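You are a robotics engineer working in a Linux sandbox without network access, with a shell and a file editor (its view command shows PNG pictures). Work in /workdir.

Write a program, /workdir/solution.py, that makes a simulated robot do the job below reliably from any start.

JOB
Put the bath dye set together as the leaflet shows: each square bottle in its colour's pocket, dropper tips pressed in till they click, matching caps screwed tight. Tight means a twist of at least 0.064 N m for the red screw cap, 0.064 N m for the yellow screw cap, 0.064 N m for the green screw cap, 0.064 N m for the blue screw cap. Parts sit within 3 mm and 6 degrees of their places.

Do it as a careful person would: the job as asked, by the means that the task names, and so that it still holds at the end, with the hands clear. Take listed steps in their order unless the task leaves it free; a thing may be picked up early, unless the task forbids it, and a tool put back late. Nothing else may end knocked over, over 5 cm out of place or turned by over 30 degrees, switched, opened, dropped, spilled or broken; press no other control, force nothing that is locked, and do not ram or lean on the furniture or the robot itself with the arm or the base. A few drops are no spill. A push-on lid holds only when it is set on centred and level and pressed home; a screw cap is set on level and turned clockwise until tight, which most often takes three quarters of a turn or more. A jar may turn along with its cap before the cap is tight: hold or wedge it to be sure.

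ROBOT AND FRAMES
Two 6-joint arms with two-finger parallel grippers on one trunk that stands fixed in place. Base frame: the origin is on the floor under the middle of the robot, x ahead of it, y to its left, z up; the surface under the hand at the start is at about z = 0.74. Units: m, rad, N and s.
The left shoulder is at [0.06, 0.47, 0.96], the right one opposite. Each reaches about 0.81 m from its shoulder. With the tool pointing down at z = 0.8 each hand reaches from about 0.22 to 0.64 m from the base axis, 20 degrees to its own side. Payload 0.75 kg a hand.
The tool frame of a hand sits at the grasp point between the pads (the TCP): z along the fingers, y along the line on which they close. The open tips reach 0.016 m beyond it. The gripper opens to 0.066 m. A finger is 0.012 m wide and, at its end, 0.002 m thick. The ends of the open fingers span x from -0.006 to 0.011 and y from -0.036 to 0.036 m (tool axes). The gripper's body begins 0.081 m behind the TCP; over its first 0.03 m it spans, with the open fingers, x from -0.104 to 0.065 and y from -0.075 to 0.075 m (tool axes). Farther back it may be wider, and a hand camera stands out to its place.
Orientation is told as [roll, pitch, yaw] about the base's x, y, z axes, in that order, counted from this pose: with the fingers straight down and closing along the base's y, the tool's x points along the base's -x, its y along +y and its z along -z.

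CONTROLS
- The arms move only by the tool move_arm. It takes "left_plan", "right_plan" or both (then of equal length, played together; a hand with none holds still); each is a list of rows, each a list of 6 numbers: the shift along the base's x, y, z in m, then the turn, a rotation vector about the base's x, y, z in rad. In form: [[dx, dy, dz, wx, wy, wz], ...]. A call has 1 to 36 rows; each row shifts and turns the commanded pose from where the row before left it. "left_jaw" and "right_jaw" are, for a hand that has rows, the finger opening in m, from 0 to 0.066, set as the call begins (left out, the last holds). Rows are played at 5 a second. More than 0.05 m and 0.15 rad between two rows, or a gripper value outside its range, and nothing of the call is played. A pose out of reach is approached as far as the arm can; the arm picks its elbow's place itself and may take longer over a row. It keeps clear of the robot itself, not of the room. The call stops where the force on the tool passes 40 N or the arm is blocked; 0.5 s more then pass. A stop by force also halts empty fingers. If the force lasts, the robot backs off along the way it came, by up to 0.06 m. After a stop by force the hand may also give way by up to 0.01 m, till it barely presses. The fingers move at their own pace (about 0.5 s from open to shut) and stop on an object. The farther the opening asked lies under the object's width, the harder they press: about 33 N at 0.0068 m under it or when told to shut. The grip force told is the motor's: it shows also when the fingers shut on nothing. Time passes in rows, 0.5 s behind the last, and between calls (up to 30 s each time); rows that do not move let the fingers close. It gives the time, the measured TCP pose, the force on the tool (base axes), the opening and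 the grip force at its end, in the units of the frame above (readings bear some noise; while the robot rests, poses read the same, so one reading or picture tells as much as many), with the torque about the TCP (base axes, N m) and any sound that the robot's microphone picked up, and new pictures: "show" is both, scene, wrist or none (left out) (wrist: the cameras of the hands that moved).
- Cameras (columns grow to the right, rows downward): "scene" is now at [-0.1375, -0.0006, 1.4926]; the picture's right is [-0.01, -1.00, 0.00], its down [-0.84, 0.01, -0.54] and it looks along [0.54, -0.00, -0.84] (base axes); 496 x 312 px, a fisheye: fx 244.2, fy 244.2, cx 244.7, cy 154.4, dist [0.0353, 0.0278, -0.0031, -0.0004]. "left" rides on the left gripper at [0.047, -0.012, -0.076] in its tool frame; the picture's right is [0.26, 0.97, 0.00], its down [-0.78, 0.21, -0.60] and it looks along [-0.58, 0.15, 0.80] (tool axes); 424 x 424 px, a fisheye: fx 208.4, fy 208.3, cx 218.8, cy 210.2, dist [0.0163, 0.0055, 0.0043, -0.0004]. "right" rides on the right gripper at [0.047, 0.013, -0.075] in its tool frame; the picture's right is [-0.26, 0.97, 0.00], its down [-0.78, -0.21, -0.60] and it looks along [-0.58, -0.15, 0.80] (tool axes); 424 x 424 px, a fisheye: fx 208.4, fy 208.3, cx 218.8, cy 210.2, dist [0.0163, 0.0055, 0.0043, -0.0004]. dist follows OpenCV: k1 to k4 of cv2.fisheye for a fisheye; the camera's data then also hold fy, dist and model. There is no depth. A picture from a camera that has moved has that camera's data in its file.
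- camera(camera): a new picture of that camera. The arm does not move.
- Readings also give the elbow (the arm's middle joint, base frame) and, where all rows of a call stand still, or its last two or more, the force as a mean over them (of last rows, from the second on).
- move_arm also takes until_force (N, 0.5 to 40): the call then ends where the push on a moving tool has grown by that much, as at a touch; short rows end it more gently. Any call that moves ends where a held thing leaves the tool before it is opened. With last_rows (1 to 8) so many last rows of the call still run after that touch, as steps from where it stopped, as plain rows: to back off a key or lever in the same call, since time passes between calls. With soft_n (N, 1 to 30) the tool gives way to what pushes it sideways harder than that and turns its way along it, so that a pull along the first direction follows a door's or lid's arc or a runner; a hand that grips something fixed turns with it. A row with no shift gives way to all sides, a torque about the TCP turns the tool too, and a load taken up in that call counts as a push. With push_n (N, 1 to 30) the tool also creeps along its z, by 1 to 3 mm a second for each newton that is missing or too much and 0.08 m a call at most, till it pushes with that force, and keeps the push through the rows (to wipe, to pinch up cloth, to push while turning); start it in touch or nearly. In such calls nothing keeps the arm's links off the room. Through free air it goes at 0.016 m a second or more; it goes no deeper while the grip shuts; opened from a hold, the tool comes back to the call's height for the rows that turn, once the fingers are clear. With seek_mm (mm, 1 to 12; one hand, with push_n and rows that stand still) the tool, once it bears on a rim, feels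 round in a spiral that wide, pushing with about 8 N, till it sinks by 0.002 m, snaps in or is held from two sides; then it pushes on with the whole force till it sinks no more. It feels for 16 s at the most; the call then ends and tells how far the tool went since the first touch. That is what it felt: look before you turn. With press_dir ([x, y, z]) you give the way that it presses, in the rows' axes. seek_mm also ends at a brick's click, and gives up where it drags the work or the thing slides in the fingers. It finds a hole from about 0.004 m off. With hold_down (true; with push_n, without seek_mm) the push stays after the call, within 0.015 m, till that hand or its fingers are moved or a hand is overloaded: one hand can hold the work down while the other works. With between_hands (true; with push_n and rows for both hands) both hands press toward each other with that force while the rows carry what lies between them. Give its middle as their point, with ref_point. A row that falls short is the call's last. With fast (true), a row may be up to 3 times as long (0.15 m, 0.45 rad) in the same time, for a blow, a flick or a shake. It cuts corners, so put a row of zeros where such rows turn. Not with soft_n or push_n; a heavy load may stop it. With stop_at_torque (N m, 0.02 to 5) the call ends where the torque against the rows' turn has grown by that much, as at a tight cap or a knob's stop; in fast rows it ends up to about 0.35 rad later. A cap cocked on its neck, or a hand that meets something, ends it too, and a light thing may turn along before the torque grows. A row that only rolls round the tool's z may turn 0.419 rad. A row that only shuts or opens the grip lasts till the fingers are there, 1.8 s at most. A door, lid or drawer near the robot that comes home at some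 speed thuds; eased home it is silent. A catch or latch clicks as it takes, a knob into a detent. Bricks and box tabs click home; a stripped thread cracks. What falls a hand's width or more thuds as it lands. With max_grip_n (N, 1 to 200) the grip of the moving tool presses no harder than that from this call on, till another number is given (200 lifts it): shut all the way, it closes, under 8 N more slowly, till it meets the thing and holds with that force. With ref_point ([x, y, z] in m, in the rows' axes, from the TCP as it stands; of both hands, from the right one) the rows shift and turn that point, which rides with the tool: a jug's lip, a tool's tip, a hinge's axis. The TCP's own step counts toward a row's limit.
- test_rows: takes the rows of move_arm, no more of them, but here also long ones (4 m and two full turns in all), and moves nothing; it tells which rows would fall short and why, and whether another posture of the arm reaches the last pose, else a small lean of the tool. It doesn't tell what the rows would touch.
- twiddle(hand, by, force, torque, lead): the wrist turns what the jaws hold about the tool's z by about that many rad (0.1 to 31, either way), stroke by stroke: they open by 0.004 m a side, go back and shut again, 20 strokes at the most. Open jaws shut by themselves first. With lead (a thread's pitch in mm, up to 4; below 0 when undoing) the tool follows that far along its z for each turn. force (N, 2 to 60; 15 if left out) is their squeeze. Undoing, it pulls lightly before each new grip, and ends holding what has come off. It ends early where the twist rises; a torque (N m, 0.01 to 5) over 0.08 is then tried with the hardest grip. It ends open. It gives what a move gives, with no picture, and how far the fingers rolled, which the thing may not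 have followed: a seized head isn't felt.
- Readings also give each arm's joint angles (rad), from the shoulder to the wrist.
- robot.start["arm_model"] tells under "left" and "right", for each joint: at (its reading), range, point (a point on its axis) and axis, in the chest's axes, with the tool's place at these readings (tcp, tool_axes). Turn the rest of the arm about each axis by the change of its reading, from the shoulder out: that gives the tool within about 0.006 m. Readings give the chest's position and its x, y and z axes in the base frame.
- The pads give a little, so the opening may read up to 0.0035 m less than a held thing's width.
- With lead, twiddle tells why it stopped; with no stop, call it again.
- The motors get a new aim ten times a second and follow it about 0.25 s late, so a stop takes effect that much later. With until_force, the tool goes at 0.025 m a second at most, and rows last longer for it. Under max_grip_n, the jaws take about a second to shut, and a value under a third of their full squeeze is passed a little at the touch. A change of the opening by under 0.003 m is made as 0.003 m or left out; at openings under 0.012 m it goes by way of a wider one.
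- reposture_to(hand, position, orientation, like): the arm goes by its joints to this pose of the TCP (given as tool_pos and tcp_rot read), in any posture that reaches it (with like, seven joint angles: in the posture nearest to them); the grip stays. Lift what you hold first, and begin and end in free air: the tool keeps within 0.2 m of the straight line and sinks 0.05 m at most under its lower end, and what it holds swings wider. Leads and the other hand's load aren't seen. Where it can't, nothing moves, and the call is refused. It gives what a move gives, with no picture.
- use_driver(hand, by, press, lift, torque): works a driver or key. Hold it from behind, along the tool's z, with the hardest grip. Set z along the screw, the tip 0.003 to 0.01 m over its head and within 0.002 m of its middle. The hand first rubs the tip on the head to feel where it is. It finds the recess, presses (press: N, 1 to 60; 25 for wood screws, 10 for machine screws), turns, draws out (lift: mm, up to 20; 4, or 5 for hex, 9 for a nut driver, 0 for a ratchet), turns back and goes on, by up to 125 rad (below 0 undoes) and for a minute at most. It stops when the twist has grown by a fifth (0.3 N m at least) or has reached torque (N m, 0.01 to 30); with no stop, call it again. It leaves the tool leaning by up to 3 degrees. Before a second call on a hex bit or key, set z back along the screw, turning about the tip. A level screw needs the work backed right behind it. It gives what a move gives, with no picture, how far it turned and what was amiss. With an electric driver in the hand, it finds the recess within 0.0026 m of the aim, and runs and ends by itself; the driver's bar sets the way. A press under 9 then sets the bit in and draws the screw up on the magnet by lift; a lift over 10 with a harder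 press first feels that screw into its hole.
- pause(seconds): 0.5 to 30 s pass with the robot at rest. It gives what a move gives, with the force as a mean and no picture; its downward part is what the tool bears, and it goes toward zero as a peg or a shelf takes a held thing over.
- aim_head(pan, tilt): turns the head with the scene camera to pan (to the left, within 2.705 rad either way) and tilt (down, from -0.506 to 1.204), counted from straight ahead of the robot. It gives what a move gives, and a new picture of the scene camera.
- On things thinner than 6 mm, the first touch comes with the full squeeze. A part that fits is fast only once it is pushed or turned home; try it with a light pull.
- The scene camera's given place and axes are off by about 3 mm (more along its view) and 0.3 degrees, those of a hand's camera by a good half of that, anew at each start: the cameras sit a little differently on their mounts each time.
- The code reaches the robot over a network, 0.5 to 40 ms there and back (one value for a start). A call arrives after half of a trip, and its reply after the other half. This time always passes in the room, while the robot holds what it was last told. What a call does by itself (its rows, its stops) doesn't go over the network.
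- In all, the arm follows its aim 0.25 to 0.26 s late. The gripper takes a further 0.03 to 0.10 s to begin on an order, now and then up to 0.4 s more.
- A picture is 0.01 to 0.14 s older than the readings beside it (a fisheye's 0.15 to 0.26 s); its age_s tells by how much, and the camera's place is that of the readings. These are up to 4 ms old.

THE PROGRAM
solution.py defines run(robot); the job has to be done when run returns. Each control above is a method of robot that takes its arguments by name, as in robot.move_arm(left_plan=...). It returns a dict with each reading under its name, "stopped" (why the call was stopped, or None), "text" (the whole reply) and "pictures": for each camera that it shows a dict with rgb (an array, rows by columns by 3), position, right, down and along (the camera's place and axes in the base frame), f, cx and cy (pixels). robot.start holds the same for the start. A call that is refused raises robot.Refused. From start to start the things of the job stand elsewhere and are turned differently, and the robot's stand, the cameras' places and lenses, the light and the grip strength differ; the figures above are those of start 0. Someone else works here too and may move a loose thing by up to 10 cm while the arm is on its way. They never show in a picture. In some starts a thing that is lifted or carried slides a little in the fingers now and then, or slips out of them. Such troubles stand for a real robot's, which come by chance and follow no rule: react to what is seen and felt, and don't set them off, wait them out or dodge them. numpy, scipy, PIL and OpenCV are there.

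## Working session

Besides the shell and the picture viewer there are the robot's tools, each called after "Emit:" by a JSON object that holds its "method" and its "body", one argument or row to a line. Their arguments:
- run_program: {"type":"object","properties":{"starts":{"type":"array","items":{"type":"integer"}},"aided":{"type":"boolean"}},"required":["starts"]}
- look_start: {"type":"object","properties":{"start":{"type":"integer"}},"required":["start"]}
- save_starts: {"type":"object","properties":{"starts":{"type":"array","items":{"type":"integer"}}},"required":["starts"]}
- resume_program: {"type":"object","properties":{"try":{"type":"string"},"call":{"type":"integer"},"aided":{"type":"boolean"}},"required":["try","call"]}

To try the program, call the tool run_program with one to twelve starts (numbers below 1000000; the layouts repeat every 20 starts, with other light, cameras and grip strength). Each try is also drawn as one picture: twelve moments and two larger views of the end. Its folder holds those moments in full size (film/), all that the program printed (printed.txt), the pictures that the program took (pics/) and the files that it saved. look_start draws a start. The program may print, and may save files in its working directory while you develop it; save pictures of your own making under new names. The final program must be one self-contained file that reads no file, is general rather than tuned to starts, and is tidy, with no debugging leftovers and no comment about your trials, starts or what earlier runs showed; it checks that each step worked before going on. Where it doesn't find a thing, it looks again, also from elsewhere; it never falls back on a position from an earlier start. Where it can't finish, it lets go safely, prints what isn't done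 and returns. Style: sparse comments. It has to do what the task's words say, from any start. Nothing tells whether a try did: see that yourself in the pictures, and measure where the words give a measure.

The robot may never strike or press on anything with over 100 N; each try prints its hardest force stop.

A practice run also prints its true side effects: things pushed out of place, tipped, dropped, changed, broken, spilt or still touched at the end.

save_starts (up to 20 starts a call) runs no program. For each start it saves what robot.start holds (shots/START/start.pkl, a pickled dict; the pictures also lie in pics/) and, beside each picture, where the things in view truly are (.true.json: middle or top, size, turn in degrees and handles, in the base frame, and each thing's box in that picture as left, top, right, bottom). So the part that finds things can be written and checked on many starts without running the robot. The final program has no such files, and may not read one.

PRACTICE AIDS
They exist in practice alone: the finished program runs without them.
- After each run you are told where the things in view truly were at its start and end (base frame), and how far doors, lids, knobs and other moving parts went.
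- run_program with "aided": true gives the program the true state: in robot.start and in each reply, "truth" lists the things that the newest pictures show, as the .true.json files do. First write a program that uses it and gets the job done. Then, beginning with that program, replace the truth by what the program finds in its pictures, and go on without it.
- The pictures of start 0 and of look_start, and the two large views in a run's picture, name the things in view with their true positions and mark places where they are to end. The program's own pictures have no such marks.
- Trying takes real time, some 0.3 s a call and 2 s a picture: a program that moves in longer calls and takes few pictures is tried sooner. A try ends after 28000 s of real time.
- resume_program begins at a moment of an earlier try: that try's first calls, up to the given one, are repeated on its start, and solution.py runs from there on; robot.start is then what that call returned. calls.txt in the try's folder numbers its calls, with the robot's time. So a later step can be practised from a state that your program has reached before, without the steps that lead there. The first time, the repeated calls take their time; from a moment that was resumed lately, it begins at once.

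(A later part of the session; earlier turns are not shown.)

```bash
cd /workdir && ls -la . src tools runs | head -120 && wc -l src/*.py
```

```text
.:
total 112
drwxr-xr-x 10 agent agent  4096 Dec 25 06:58 .
drwxr-xr-x 22 root  root   4096 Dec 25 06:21 ..
drwxr-xr-x  2 agent agent  4096 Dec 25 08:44 __pycache__
drwxr-xr-x  2 agent agent  4096 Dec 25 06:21 pics
drwxr-xr-x 21 agent agent  4096 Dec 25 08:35 runs
drwxr-xr-x 22 agent agent  4096 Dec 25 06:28 shots
-rw-r--r--  1 agent agent 70309 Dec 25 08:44 solution.py
drwxr-xr-x  2 agent agent  4096 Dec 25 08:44 src
drwxr-xr-x  3 agent agent  4096 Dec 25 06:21 start0
drwxr-xr-x  2 agent agent  4096 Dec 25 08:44 tools
drwxr-xr-x  2 agent agent  4096 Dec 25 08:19 view

runs:
total 84
drwxr-xr-x 21 agent agent 4096 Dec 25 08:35 .
drwxr-xr-x 10 agent agent 4096 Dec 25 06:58 ..
drwxr-xr-x  3 agent agent 4096 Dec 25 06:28 002_start1
drwxr-xr-x  4 agent agent 4096 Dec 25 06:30 003_start0
drwxr-xr-x  4 agent agent 4096 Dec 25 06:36 004_start3
drwxr-xr-x  4 agent agent 4096 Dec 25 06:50 005_start10
drwxr-xr-x  4 agent agent 4096 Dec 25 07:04 006_start2
drwxr-xr-x  4 agent agent 4096 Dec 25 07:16 007_start7
drwxr-xr-x  4 agent agent 4096 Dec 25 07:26 008_start7
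drwxr-xr-x  4 agent agent 4096 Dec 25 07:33 009_start7
drwxr-xr-x  4 agent agent 4096 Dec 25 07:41 010_start7
drwxr-xr-x  4 agent agent 4096 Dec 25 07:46 011_start7
drwxr-xr-x  4 agent agent 4096 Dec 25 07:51 012_start7
drwxr-xr-x  4 agent agent 4096 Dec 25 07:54 013_start7
drwxr-xr-x  4 agent agent 4096 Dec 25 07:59 014_start7
drwxr-xr-x  4 agent agent 4096 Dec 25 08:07 015_start7
drwxr-xr-x  4 agent agent 4096 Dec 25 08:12 016_start7
drwxr-xr-x  4 agent agent 4096 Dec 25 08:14 017_start13
drwxr-xr-x  4 agent agent 4096 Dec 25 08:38 018_start10
drwxr-xr-x  4 agent agent 4096 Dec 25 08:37 018_start13
drwxr-xr-x  4 agent agent 4096 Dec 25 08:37 018_start9

src:
total 92
drwxr-xr-x  2 agent agent  4096 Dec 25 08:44 .
drwxr-xr-x 10 agent agent  4096 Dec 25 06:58 ..
-rw-r--r--  1 agent agent  5635 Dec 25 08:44 a_geom.py
-rw-r--r--  1 agent agent  5935 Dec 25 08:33 b_edges.py
-rw-r--r--  1 agent agent  1928 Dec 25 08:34 c_fingers.py
-rw-r--r--  1 agent agent  2652 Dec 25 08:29 c_round.py
-rw-r--r--  1 agent agent  2758 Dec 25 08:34 c_stand.py
-rw-r--r--  1 agent agent  4410 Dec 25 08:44 c_types.py
-rw-r--r--  1 agent agent 12404 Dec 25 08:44 d_arm.py
-rw-r--r--  1 agent agent  2515 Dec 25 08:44 e_room.py
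-rw-r--r--  1 agent agent  6750 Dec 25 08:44 f_workplace.py
-rw-r--r--  1 agent agent 18529 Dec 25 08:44 g_job.py

tools:
total 200
drwxr-xr-x  2 agent agent 4096 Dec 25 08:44 .
drwxr-xr-x 10 agent agent 4096 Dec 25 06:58 ..
-rw-r--r--  1 agent agent  794 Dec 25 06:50 a1.py
-rw-r--r--  1 agent agent 1056 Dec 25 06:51 a2.py
-rw-r--r--  1 agent agent 2945 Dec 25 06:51 a3.py
-rw-r--r--  1 agent agent 1307 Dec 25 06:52 a4.py
-rw-r--r--  1 agent agent 1281 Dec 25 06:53 a5.py
-rw-r--r--  1 agent agent 1692 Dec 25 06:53 a6.py
-rw-r--r--  1 agent agent 1597 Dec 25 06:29 base.py
-rw-r--r--  1 agent agent 2593 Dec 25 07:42 dev.py
-rw-r--r--  1 agent agent 1104 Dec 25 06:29 e1.py
-rw-r--r--  1 agent agent 1144 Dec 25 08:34 e10.py
-rw-r--r--  1 agent agent 1408 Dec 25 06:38 e2.py
-rw-r--r--  1 agent agent 1708 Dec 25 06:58 e3.py
-rw-r--r--  1 agent agent 1794 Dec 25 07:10 e4.py
-rw-r--r--  1 agent agent  884 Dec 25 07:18 e5.py
-rw-r--r--  1 agent agent 1058 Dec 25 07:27 e6.py
-rw-r--r--  1 agent agent 2638 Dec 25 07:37 e7.py
-rw-r--r--  1 agent agent  401 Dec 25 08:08 e8.py
-rw-r--r--  1 agent agent 1089 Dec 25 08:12 e9.py
-rw-r--r--  1 agent agent  659 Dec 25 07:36 k1.py
-rw-r--r--  1 agent agent  335 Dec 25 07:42 k2.py
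-rw-r--r--  1 agent agent  785 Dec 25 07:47 k3.py
-rw-r--r--  1 agent agent  707 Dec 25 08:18 k4.py
-rw-r--r--  1 agent agent  792 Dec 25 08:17 k5.py
-rw-r--r--  1 agent agent 1353 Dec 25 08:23 k6.py
-rw-r--r--  1 agent agent  490 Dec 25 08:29 k7.py
-rw-r--r--  1 agent agent  906 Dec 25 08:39 k8.py
-rw-r--r--  1 agent agent  492 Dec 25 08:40 k9.py
-rw-r--r--  1 agent agent 1070 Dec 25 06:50 kin.py
-rw-r--r--  1 agent agent  600 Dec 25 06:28 lay.py
-rw-r--r--  1 agent agent  111 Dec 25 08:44 m1.py
-rwxr-xr-x  1 agent agent  110 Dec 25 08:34 mk.sh
-rw-r--r--  1 agent agent  659 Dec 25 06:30 mont.py
-rw-r--r--  1 agent agent 1160 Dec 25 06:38 reach.py
-rw-r--r--  1 agent agent  713 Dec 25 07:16 sv.py
-rw-r--r--  1 agent agent  529 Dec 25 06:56 t1.py
-rw-r--r--  1 agent agent  622 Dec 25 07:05 t2.py
-rw-r--r--  1 agent agent  553 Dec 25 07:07 t3.py
-rw-r--r--  1 agent agent 1660 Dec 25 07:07 t4.py
-rw-r--r--  1 agent agent 2478 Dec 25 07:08 t5.py
-rw-r--r--  1 agent agent  465 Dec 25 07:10 t6.py
-rw-r--r--  1 agent agent 2798 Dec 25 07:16 t7.py
-rw-r--r--  1 agent agent  577 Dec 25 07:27 t8.py
-rw-r--r--  1 agent agent  714 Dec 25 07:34 t9.py
-rw-r--r--  1 agent agent 2668 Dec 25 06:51 vis.py
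-rw-r--r--  1 agent agent 6682 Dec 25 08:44 xdev.py
-rw-r--r--  1 agent agent 5604 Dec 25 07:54 xlib.py
  157 src/a_geom.py
  130 src/b_edges.py
   37 src/c_fingers.py
   49 src/c_round.py
   65 src/c_stand.py
  104 src/c_types.py
  269 src/d_arm.py
   54 src/e_room.py
  137 src/f_workplace.py
  378 src/g_job.py
 1380 total
```

```bash
cd /workdir && cat src/a_geom.py src/b_edges.py src/c_fingers.py
```

```text
"""Assembles the bath dye set: bottles into their pockets, dropper tips pressed in, caps screwed on."""
import itertools
from functools import cached_property

import cv2
import numpy as np
from scipy.spatial.transform import Rotation

UP = np.array([0.0, 0.0, 1.0])
DOWNWARD = np.diag([-1.0, 1.0, -1.0])
TABLE = 0.74
HUES = {"red": (355, 24), "yellow": (46, 22), "green": (140, 40), "blue": (222, 35)}


def turn(w):
    return cv2.Rodrigues(np.asarray(w, float))[0]


def turn_of(R):
    return Rotation.from_matrix(R).as_rotvec()


def yawed(angle):
    return turn([0.0, 0.0, angle])


def yaw_of(R):
    return float(np.arctan2(R[1, 0], R[0, 0]))


def wrap(angle, period=2 * np.pi):
    return (angle + period / 2) % period - period / 2


def norm(v):
    return float(np.linalg.norm(v))


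def ramp(value, zero, one):
    return np.clip((value - zero) / (one - zero), 0, 1)


def unit(v):
    return v / (np.linalg.norm(v, axis=-1, keepdims=True) + 1e-12)


class Pose:
    def __init__(self, p, R=None):
        self.p = np.array(p, float)
        self.R = np.eye(3) if R is None else np.array(R, float)

    def __call__(self, points):
        return np.asarray(points, float) @ self.R.T + self.p

    def __matmul__(self, other):
        return Pose(self(other.p), self.R @ other.R)

    def inv(self):
        return Pose(-self.R.T @ self.p, self.R.T)

    def moved(self, shift, spin=(0, 0, 0)):
        return Pose(self.p + shift, turn(spin) @ self.R)

    def to(self, other):
        return np.r_[other.p - self.p, turn_of(other.R @ self.R.T)]

    def raised(self, height):
        return Pose(self.p + height * UP, self.R)


def squared_up(M):
    u, _, v = np.linalg.svd(np.asarray(M, float))
    return u @ v


class View:
    """A fisheye picture and the pose of its camera."""

    def __init__(self, picture):
        self.rgb = np.asarray(picture["rgb"], np.float32)
        self.f = np.array([picture["f"], picture.get("fy", picture["f"])])
        self.centre = np.array([picture["cx"], picture["cy"]])
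        self.k = np.asarray(picture.get("dist", np.zeros(4)), float)
        axes = np.array([picture["right"], picture["down"], picture["along"]]).T
        self.cam = Pose(picture["position"], squared_up(axes))
        self.free = np.ones(self.rgb.shape[:2], np.float32)
        self.tool = None

    def bend(self, t):
        s = t * t
        return t * (1 + s * (self.k[0] + s * (self.k[1] + s * (self.k[2] + s * self.k[3]))))

    def project(self, points):
        c = (np.asarray(points) - self.cam.p) @ self.cam.R
        r = np.hypot(c[..., 0], c[..., 1]) + 1e-12
        angle = np.minimum(np.arctan2(r, c[..., 2]), 1.6)
        return c[..., :2] * (self.bend(angle) / r)[..., None] * self.f + self.centre

    def rays(self, pixels):
        m = (np.asarray(pixels, float) - self.centre) / self.f
        d = np.hypot(m[..., 0], m[..., 1]) + 1e-12
        grid = np.linspace(0, 1.6, 400)
        t = np.interp(d, self.bend(grid), grid)
        return np.concatenate([m * (np.sin(t) / d)[..., None], np.cos(t)[..., None]], -1) @ self.cam.R.T

    def on_level(self, pixels, z):
        r = self.rays(pixels)
        return self.cam.p + r * ((z - self.cam.p[2]) / r[..., 2])[..., None]

    def read(self, pixels, image=None):
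        q = np.asarray(pixels, np.float32)
        image = self.rgb if image is None else image
        grid = q.reshape(1, -1, 2) if q.ndim != 3 else q
        out = cv2.remap(image, grid[..., 0], grid[..., 1], cv2.INTER_LINEAR)
        return out.reshape(q.shape[:-1] + image.shape[2:])

    def sample(self, points, image=None):
        return self.read(self.project(points), image)

    def hide(self, points):
        """Marks the pixels within the points' outline as showing nothing of use."""
        cv2.fillConvexPoly(self.free, cv2.convexHull(np.round(self.project(points)).astype(np.int32)), 0)

    @cached_property
    def smooth(self):
        return cv2.GaussianBlur(self.rgb, (0, 0), 0.8)

    @cached_property
    def grain(self):
        """The direction across the edges as a doubled angle, of length 1 where they are strong."""
        gx, gy = [cv2.Sobel(self.smooth, cv2.CV_32F, *order) / 8 for order in ((1, 0), (0, 1))]
        xx, xy, yy = (gx * gx).mean(2), (gx * gy).mean(2), (gy * gy).mean(2)
        return np.stack([xx - yy, 2 * xy], -1) / (xx + yy + 2.5 ** 2)[..., None]

    @cached_property
    def likeness(self):
        """How much each pixel looks like each of the colours, like white, and dimmer than something near it."""
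        hue, _, top = np.moveaxis(cv2.cvtColor(self.smooth, cv2.COLOR_RGB2HSV), -1, 0)
        saturation = (top - self.smooth.min(-1)) / (top + 10)
        out = {colour: ramp(saturation, 0.2, 0.35) * ramp(np.abs(wrap(hue - middle, 360)), width + 6, width - 4)
               for colour, (middle, width) in HUES.items()}
        low = self.smooth.min(-1)
        dim = ramp(low / (cv2.dilate(low, np.ones((21, 21), np.uint8)) + 1), 0.85, 0.7)
        return {**out, "white": ramp(saturation, 0.45, 0.28) * ramp(top, 55, 105), "dim": dim}


def level_grid(centre, half, step, yaw=0.0):
    """World points of a horizontal raster; columns run along the yawed x, rows along the yawed y."""
    x, y = np.meshgrid(*[np.arange(-round(h / step), round(h / step) + 1) * step for h in half])
    return Pose(centre, yawed(yaw))(np.stack([x, y, 0 * x], -1))



def box(x, y, z, spacing=0.012):
    """Points that fill a box, given its extent along each axis."""
    axes = [np.linspace(low, high, int((high - low) / spacing) + 2) for low, high in (x, y, z)]
    return np.stack(np.meshgrid(*axes), -1).reshape(-1, 3)

class Edges:
    """Samples on a thing's edges: point, tangent, outward normal, and the colour step expected outward."""

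    def __init__(self, point, tangent, normal, step, group=0):
        self.point, self.tangent, self.normal = point, tangent, normal
        self.step = np.broadcast_to(np.asarray(step, float), point.shape).copy()
        self.group = np.broadcast_to(group, len(point)).copy()

    def fields(self):
        return self.point, self.tangent, self.normal, self.step, self.group

    def __add__(self, other):
        return Edges(*[np.concatenate(pair) for pair in zip(self.fields(), other.fields())])

    def __getitem__(self, keep):
        return Edges(*[f[keep] for f in self.fields()])

    def __len__(self):
        return len(self.point)


def joined(parts):
    return sum(parts[1:], parts[0])


def line(a, b, normal, step, group=0, spacing=0.003):
    a, b = np.array(a, float), np.array(b, float)
    t = np.linspace(0, 1, max(2, int(norm(b - a) / spacing) + 1))[:, None]
    ones = np.ones_like(t)
    return Edges(a + t * (b - a), ones * unit(b - a), ones * np.array(normal, float), step, group)


def rectangle(centre, size, step, group=0, spacing=0.003, trim=0.003):
    sides = []
    for axis in (0, 1):
        along = np.eye(3)[1 - axis] * (size[1 - axis] / 2 - trim)
        for normal in (np.eye(3)[axis], -np.eye(3)[axis]):
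            middle = np.array(centre) + normal * size[axis] / 2
            sides.append(line(middle - along, middle + along, normal, step, group, spacing))
    return joined(sides)


def circle(radius, z, step, group=0, count=48):
    a = np.arange(count) * 2 * np.pi / count
    normal = np.stack([np.cos(a), np.sin(a), 0 * a], 1)
    return Edges(normal * radius + z * UP, np.cross(UP, normal), normal, step, group)


def find_edges(view, edges, pose, reach):
    """Looks across each projected sample for the expected step; gives its pixel, direction and strength."""
    at = view.project(pose(edges.point))
    along = unit(view.project(pose(edges.point + 1e-4 * edges.tangent)) - at)
    across = along[:, ::-1] * [-1, 1]
    outward = view.project(pose(edges.point + 1e-4 * edges.normal)) - at
    across *= np.sign((outward * across).sum(1))[:, None]
    s = np.arange(-reach - 1, reach + 1.01, 0.5)
    track = at[:, None] + across[:, None] * s[:, None]
    profile = sum(view.read(track + k * along[:, None]) for k in (-1, 0, 1)) / 3
    change = (profile[:, 3:] - profile[:, :-3]) / 1.5
    slope = (change * edges.step[:, None]).sum(2)
    unsigned = ~edges.step.any(1)
    slope[unsigned] = np.linalg.norm(change[unsigned], axis=2) / np.sqrt(3)
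    s = (s[3:] + s[:-3]) / 2
    k = np.argmax((slope * np.exp(-0.5 * (s / (reach + 0.5)) ** 2))[:, 1:-1], 1) + 1
    i = np.arange(len(at))
    a, b, c = slope[i, k - 1], slope[i, k], slope[i, k + 1]
    offset = s[k] + 0.25 * np.clip((a - c) / np.minimum(a - 2 * b + c, -1e-6), -2, 2)
    found = at + across * offset[:, None]
    seen = np.minimum(view.read(at, view.free), view.read(found, view.free)) > 0.9
    return found, across, np.where((b >= a) & (b >= c), b, 0) * seen, seen


def agreement(view, edges, pose, shifts):
    """How well the picture's edges run along the thing's, for each shift of its pose: 1 at best."""
    points = pose(edges.point)
    x, y = unit(view.project(pose(edges.point + 1e-4 * edges.tangent)) - view.project(points)).T
    pixels = view.project(points + shifts[:, None])
    free = view.read(pixels, view.free)
    agree = (view.read(pixels, view.grain) * np.stack([y * y - x * x, -2 * x * y], 1)).sum(2)
    return (agree * free).sum(1) / np.maximum(free.sum(1), 0.6 * len(edges))


def information(sigma):
    return np.diag(1 / np.asarray(sigma, float) ** 2)


def loosened(info, sigma):
    return np.linalg.inv(np.linalg.inv(info + 1e-3 * np.eye(6)) + np.diag(np.asarray(sigma, float) ** 2))


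class Fit:
    """A pose found in a picture; info is what that picture tells of it, known includes the prior."""

    def __init__(self, pose, info, known, hits, seen):
        self.pose, self.info, self.known, self.hits, self.seen = pose, info, known, hits, seen
        self.share = hits / max(seen, 1)


def fit_edges(view, model, prior, known, reaches=(6, 4, 3, 2, 2), floor=5.0, start=None):
    """Refines a pose so that the edges of model(eye), eye being the camera in the thing's frame, meet the picture's.

    known is the prior's information on shifts along, then turns about, the thing's own axes.
    Each group of edges may lie a little outward or inward, as blur and glare make it.
    """
    pose, bias = start or prior, np.zeros(4)
    weight = np.diag(np.r_[np.zeros(6), np.full(4, 1 / 0.25 ** 2)])
    weight[:6, :6] = known
    for reach in reaches:
        edges = model(pose.inv()(view.cam.p))
        found, across, strength, seen = find_edges(view, edges, pose, reach)
        use = strength > floor
        if use.sum() < 6:
            return Fit(prior, np.zeros((6, 6)), known, 0, int(seen.sum()))
        point, found, across = edges.point[use], found[use], across[use]
        groups = np.eye(4)[edges.group[use]]
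        scale = max(0.45, reach / 4)
        for _ in range(3):
            def miss(x):
                return ((view.project((pose @ Pose(x[:3], turn(x[3:])))(point)) - found) * across).sum(1)
            r = miss(np.zeros(6))
            J = np.column_stack([(miss(1e-5 * e) - r) / 1e-5 for e in np.eye(6)] + [groups])
            r = r + groups @ bias
            w = 1 / (1 + (r / scale) ** 2) ** 2 / (2 * scale) ** 2
            away = prior.inv() @ pose
            H = J.T @ (J * w[:, None]) + weight
            x = -np.linalg.solve(H, J.T @ (w * r) + weight @ np.r_[away.p, turn_of(away.R), bias])
            pose, bias = pose @ Pose(x[:3], turn(x[3:6])), bias + x[6:]
    total = np.linalg.inv(np.linalg.inv(H)[:6, :6])
    return Fit(pose, total - known, total, int((np.abs(r) < 0.8).sum()), int(seen.sum()))


FINGER_END = 0.016
FINGER_SECTIONS = np.array([  # z, x from, x to, y from, y to, in mm from the middle of the pad's plane
    [17, -2.5, 9.5, -0.7, 3.2], [-35, -21, 19.5, 3.5, 25], [-43, -23, 26, 4, 29], [-56, -29, 29, 2, 29], [-74, -29, 24, 2, 26]])


def finger_edges(gap):
    """The outlines of both fingers, in the tool's frame."""
    parts = []
    for side in (-1, 1):
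        for a, b, normal in (((-2.6, 0.33, 12.7), (-22.6, 5.8, -43.4), (0, -1, 0)),
                             ((0.4, 0.0, 16.0), (6.2, 0.0, 16.0), (0, -1, 0)),
                             ((9.0, 3.76, 12.5), (17.1, 20.7, -27.5), (1, 0.3, 0))):
            a, b = (np.array([a, b]) / 1000 + [0, gap / 2, 0]) * [1, side, 1]
            parts.append(line(a, b, np.array(normal) * [1, side, 1], (0.7, 0.15, 0.15), spacing=0.002))
    return joined(parts)


def finger_sections(gap, side):
    """Points round one finger at many heights, in the tool's frame."""
    levels = np.linspace(FINGER_SECTIONS[0, 0], FINGER_SECTIONS[-1, 0], 19)
    x0, x1, y0, y1 = [np.interp(-levels, -FINGER_SECTIONS[:, 0], c) for c in FINGER_SECTIONS[:, 1:].T]
    return np.stack([np.stack([x0 + t * (x1 - x0), side * (y + 500 * gap), levels], -1)
                     for t in (0, 0.33, 0.67, 1) for y in (y0, y1)], 1) / 1000


def past_fingers(view):
    """A mask of the pixels that show the room rather than the gripper or the lens's dark rim."""
    rows, cols = np.indices(view.rgb.shape[:2])
    free = (np.hypot(cols - view.centre[0], rows - view.centre[1]) < 1.1 * view.f[0]) & (rows < 0.86 * len(rows))
    free = free.astype(np.uint8)
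    for side in (-1, 1):
        pixels = np.round(view.project(view.tool(finger_sections(view.gap, side)))).astype(np.int32)
        for pair in zip(pixels, pixels[1:]):
            cv2.fillConvexPoly(free, cv2.convexHull(np.concatenate(pair)), 0)
    return cv2.erode(free, np.ones((3, 3), np.uint8)).astype(np.float32)
```

```bash
cd /workdir && cat src/c_round.py src/c_stand.py src/c_types.py
```

```text
class Turned:
    """A solid of revolution, given by its profile: (radius, height) in mm, from the bottom up."""

    def __init__(self, profile):
        self.profile = np.array(profile, float) / 1000
        r, z = self.profile.T
        self.normals = unit(np.stack([np.diff(z), -np.diff(r)], 1))

    def radius(self, z):
        r, heights = self.profile.T
        return np.interp(z, heights + 1e-7 * np.arange(len(r)), r, left=-1, right=-1)

    def hides(self, points, eye):
        track = points[:, None] + unit(eye - points)[:, None] * np.arange(0.0008, 0.06, 0.0008)[:, None]
        return (np.hypot(track[..., 0], track[..., 1]) < self.radius(track[..., 2]) - 0.00005).any(1)

    def outline(self, eye, step=(0, 0, 0), spacing=0.001, group=0):
        """Its silhouette, including the places where it stands out against itself."""
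        away, bearing = np.hypot(*eye[:2]), np.arctan2(eye[1], eye[0])
        parts = []
        for i, (r, z) in enumerate(self.profile[1:-1]):
            below, above = self.normals[i], self.normals[i + 1]
            if below[0] * above[1] - below[1] * above[0] > 0:
                ring = circle(r, z, step, group, max(8, int(2 * np.pi * r / spacing)))
                sight = eye - ring.point
                facing = np.stack([(sight * ring.normal).sum(1), sight[:, 2]], 1) @ np.array([below, above]).T > 0
                ring.normal = ring.normal * (below + above)[0] + UP * (below + above)[1]
                parts.append(ring[facing[:, 0] != facing[:, 1]])
        for a, b, (nr, nz) in zip(self.profile, self.profile[1:], self.normals):
            cosine = (nr * a[0] + nz * (a[1] - eye[2])) / (nr * away + 1e-12)
            if abs(cosine) < 0.98 and norm(b - a) > 2 * spacing:
                for angle in bearing + np.array([1, -1]) * np.arccos(cosine):
                    out = np.array([np.cos(angle), np.sin(angle), 0])
                    ends = [out * r + z * UP for r, z in (a + (b - a) * t for t in (0.08, 0.92))]
                    parts.append(line(*ends, out * nr + nz * UP, step, group, spacing))
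        edges = joined(parts)
        return edges[~self.hides(edges.point, eye)]

    def ring(self, eye, radius, z, step=(0, 0, 0), group=1, spacing=0.001):
        edges = circle(radius / 1000, z / 1000, step, group, max(8, int(2 * np.pi * radius / 1000 / spacing)))
        return edges[~self.hides(edges.point, eye)]

    def inside(self, heights):
        return np.vstack([circle(0.6 * self.radius(z / 1000), z / 1000, 0, count=6).point for z in heights])

    def hull(self):
        return np.vstack([circle(r + 0.001, z, 0, count=12).point for r, z in self.profile])

COLOURS = ("red", "yellow", "green", "blue")
STAND_TOP = TABLE + 0.034
POCKET_PITCH = 0.062
POCKET_Y = 0.0075
LABEL_Y = -0.0277
LABEL_RGB = ((235, 70, 80), (240, 230, 90), (70, 195, 105), (60, 105, 215))
LABEL_STEP = ((0, 0.5, 0.5), (0, 0, 1), (1, 0, 0), (1, 0, 0))
GREY = np.full(3, 1 / 3)


def pocket_centre(k):
    return np.array([(k - 1.5) * POCKET_PITCH, POCKET_Y, 0.0])


def stand_edges():
    parts = [rectangle((0, 0, -0.0005), (0.2594, 0.0837), (0, -0.5, -0.5), 0)]
    for k in range(4):
        parts.append(rectangle(pocket_centre(k) - 0.001 * UP, (0.0354, 0.0354), GREY, 1))
        parts.append(rectangle(((k - 1.5) * POCKET_PITCH, LABEL_Y, 0.0003), (0.0457, 0.0198), LABEL_STEP[k], 2))
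    return joined(parts)


def stand_template(step):
    g = level_grid((0, 0, 0), (0.13, 0.042), step / 3)
    image = np.full(g.shape, 235, np.float32)
    for k in range(4):
        dx = np.abs(g[..., 0] - (k - 1.5) * POCKET_PITCH)
        image[(dx < 0.0177) & (np.abs(g[..., 1] - POCKET_Y) < 0.0177)] = 125
        image[(dx < 0.023) & (np.abs(g[..., 1] - LABEL_Y) < 0.01)] = LABEL_RGB[k]
    size = (2 * round(0.13 / step) + 1, 2 * round(0.042 / step) + 1)
    return cv2.GaussianBlur(cv2.resize(image, size, interpolation=cv2.INTER_AREA), (0, 0), 0.8)


def tints(rgb):
    """Brightness and two colour differences, little affected by the light's strength."""
    r, g, b = np.moveaxis(np.log(rgb + 25), -1, 0)
    return np.stack([0.7 * np.log(rgb.min(-1) + 25), r - g, 0.5 * (r + g) - b], -1).astype(np.float32)


def match_stand(view, centre, half, yaws, step=0.003):
    """The best match of the stand's top within a square about centre: (score, pose)."""
    template = tints(stand_template(step))
    best = (-1.0, None)
    for yaw in yaws:
        grid = level_grid((*centre[:2], STAND_TOP), (half + 0.13, half + 0.042), step, yaw)
        image = tints(cv2.GaussianBlur(view.sample(grid), (0, 0), 0.6))
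        free = view.sample(grid, view.free) > 0.5
        if free.sum() < template.size / 6:
            continue
        image[~free] = image[free].mean(0)
        _, score, _, (col, row) = cv2.minMaxLoc(cv2.matchTemplate(image, template, cv2.TM_CCOEFF_NORMED))
        if score > best[0]:
            best = (score, Pose(grid[row + template.shape[0] // 2, col + template.shape[1] // 2], yawed(yaw)))
    return best



def find_stand(view):
    """The stand's pose in a picture of the whole table, or None."""
    score, pose = match_stand(view, (0.4, 0.05), 0.3, np.radians(np.arange(-180, 180, 6)))
    if score < 0.45:
        return None
    pose = fit_edges(view, lambda _: STAND_EDGES, pose, information([0.01, 0.01, 0.001, 0.01, 0.01, 0.1]), (2, 1.5, 1)).pose
    return Pose((*pose.p[:2], STAND_TOP), yawed(yaw_of(pose.R)))


class Part:
    """A loose part, upright along its frame's z.

    grips: where its frame lies along the tool's x and z, and its width there. clear, entry and seat: how high its
    frame is over the stand's top when it passes over what is there, when it begins to go in, and when it is home.
    """
    yaws = (0.0,)

    def __init__(self, colour):
        self.colour, self.pocket = colour, COLOURS.index(colour)
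        self.name = f"{colour} {self.sort}"
        self.pose = self.last_seen = None

    def edges(self, eye):
        return self.solid.outline(eye)

    def hull(self):
        return self.solid.hull()


class Bottle(Part):
    sort = "bottle"
    solid = Turned([(0, 61), (12.75, 61), (12.75, 63), (9.75, 63), (9.75, 76), (0, 76)])
    yaws = np.radians(np.arange(0, 90, 10))
    bottom, top, radius = 0.0, 0.076, 0.02
    grips, opening = [(0.0034, 0.0585, 0.034)], 0.052
    clear, entry, seat = 0.0, 0.0, -0.024

    def edges(self, eye):
        dye = np.array(LABEL_RGB[self.pocket], float)
        square = rectangle((0, 0, 0.0535), (0.0308, 0.0308), -unit(dye - dye.mean()), 2, 0.001)
        return self.solid.outline(eye) + self.solid.ring(eye, 6.5, 76) + square[~self.solid.hides(square.point, eye)]

    def patches(self, eye):
        dye = circle(0.0142, 0.0535, 0, count=16).point
        return {"white": circle(0.0081, 0.076, 0, count=8).point, self.colour: dye[~self.solid.hides(dye, eye)]}

    def hull(self):
        return np.vstack([self.solid.hull(), box((-0.018, 0.018), (-0.018, 0.018), (0.024, 0.061), 0.04)])


class Tip(Part):
    sort = "dropper tip"
    solid = Turned([(0, -10.8), (5.5, -10.8), (6.5, -8), (6.5, 0), (9.6, 0), (9.6, 1.2), (6.1, 1.2), (6.1, 10.7), (1.9, 21.9), (0, 21.9)])
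    bottom, top, radius = -0.0108, 0.022, 0.01
    grips, opening = [(0.0034, 0.0195, 0.0122)], 0.032
    clear, entry, seat = 0.063, 0.063, 0.0548

    def __init__(self, colour):
        super().__init__(colour)
        self.name = f"dropper tip of the {colour} bottle"

    def patches(self, eye):
        return {"white": self.solid.inside((0.6, 6, 14)), "dim": self.solid.ring(eye, 13, 0, spacing=0.005).point}


class Cap(Part):
    sort = "cap"
    solid = Turned([(0, 0), (13.9, 0), (13.9, 18.5), (10.4, 22), (10.0, 39.5), (8.7, 41), (0, 41)])
    bottom, top, radius = 0.0, 0.041, 0.014
    grips, opening = [(0.001, 0.027, 0.0278), (0.001, 0.044, 0.0204)], 0.044
    clear, entry, seat, tight = 0.077, 0.057, 0.0445, 0.0385

    def patches(self, eye):
        return {self.colour: self.solid.inside((5, 15, 28, 38))}


def rate(view, part, pose, shifts):
    """How well the picture shows the part at pose, for each of the shifts: 0 to 1."""
    eye = pose.inv()(view.cam.p)
    score = np.ones(len(shifts))
    for colour, points in part.patches(eye).items():
        pixels = view.project(pose(points) + shifts[:, None])
        free = view.read(pixels, view.free)
        score *= ramp((view.read(pixels, view.likeness[colour]) * free).sum(1) / (free.sum(1) + 1), 0.1, 0.6)
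    likely, spins = score > 0.2, np.zeros(len(shifts))
    score[~likely] = 0
    if likely.any():
        spun = [pose @ Pose((0, 0, 0), yawed(spin)) for spin in part.yaws]
        matches = [agreement(view, part.edges(p.inv()(view.cam.p))[::2], p, shifts[likely]) for p in spun]
        score[likely] *= np.max(matches, 0)
        spins[likely] = np.take(part.yaws, np.argmax(matches, 0))
    return score, spins


def scan(view, part, centre, half):
    """The places about centre, and at its height, where the part seems to stand: (score, pose), best first."""
    found, tile = [], min(half, 0.02)
    for middle in level_grid(centre, (half - tile, half - tile), 2 * tile).reshape(-1, 3):
        sight = middle + part.top * UP - view.cam.p
        if sight @ view.cam.R[:, 2] < 0.4 * norm(sight) or -sight[2] < 0.5 * norm(sight):
            continue
        shifts = level_grid((0, 0, 0), (tile, tile), 1.3 * norm(sight) / view.f[0]).reshape(-1, 3)
        score, spins = rate(view, part, Pose(middle), shifts)
        best = np.argmax(score)
        if score[best] > 0.3:
            found.append((float(score[best]), Pose(middle + shifts[best], yawed(spins[best]))))
    kept = []
    for score, pose in sorted(found, key=lambda item: -item[0]):
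        if all(norm(pose.p - other.p) > 0.025 for _, other in kept):
            kept.append((score, pose))
    return kept
```

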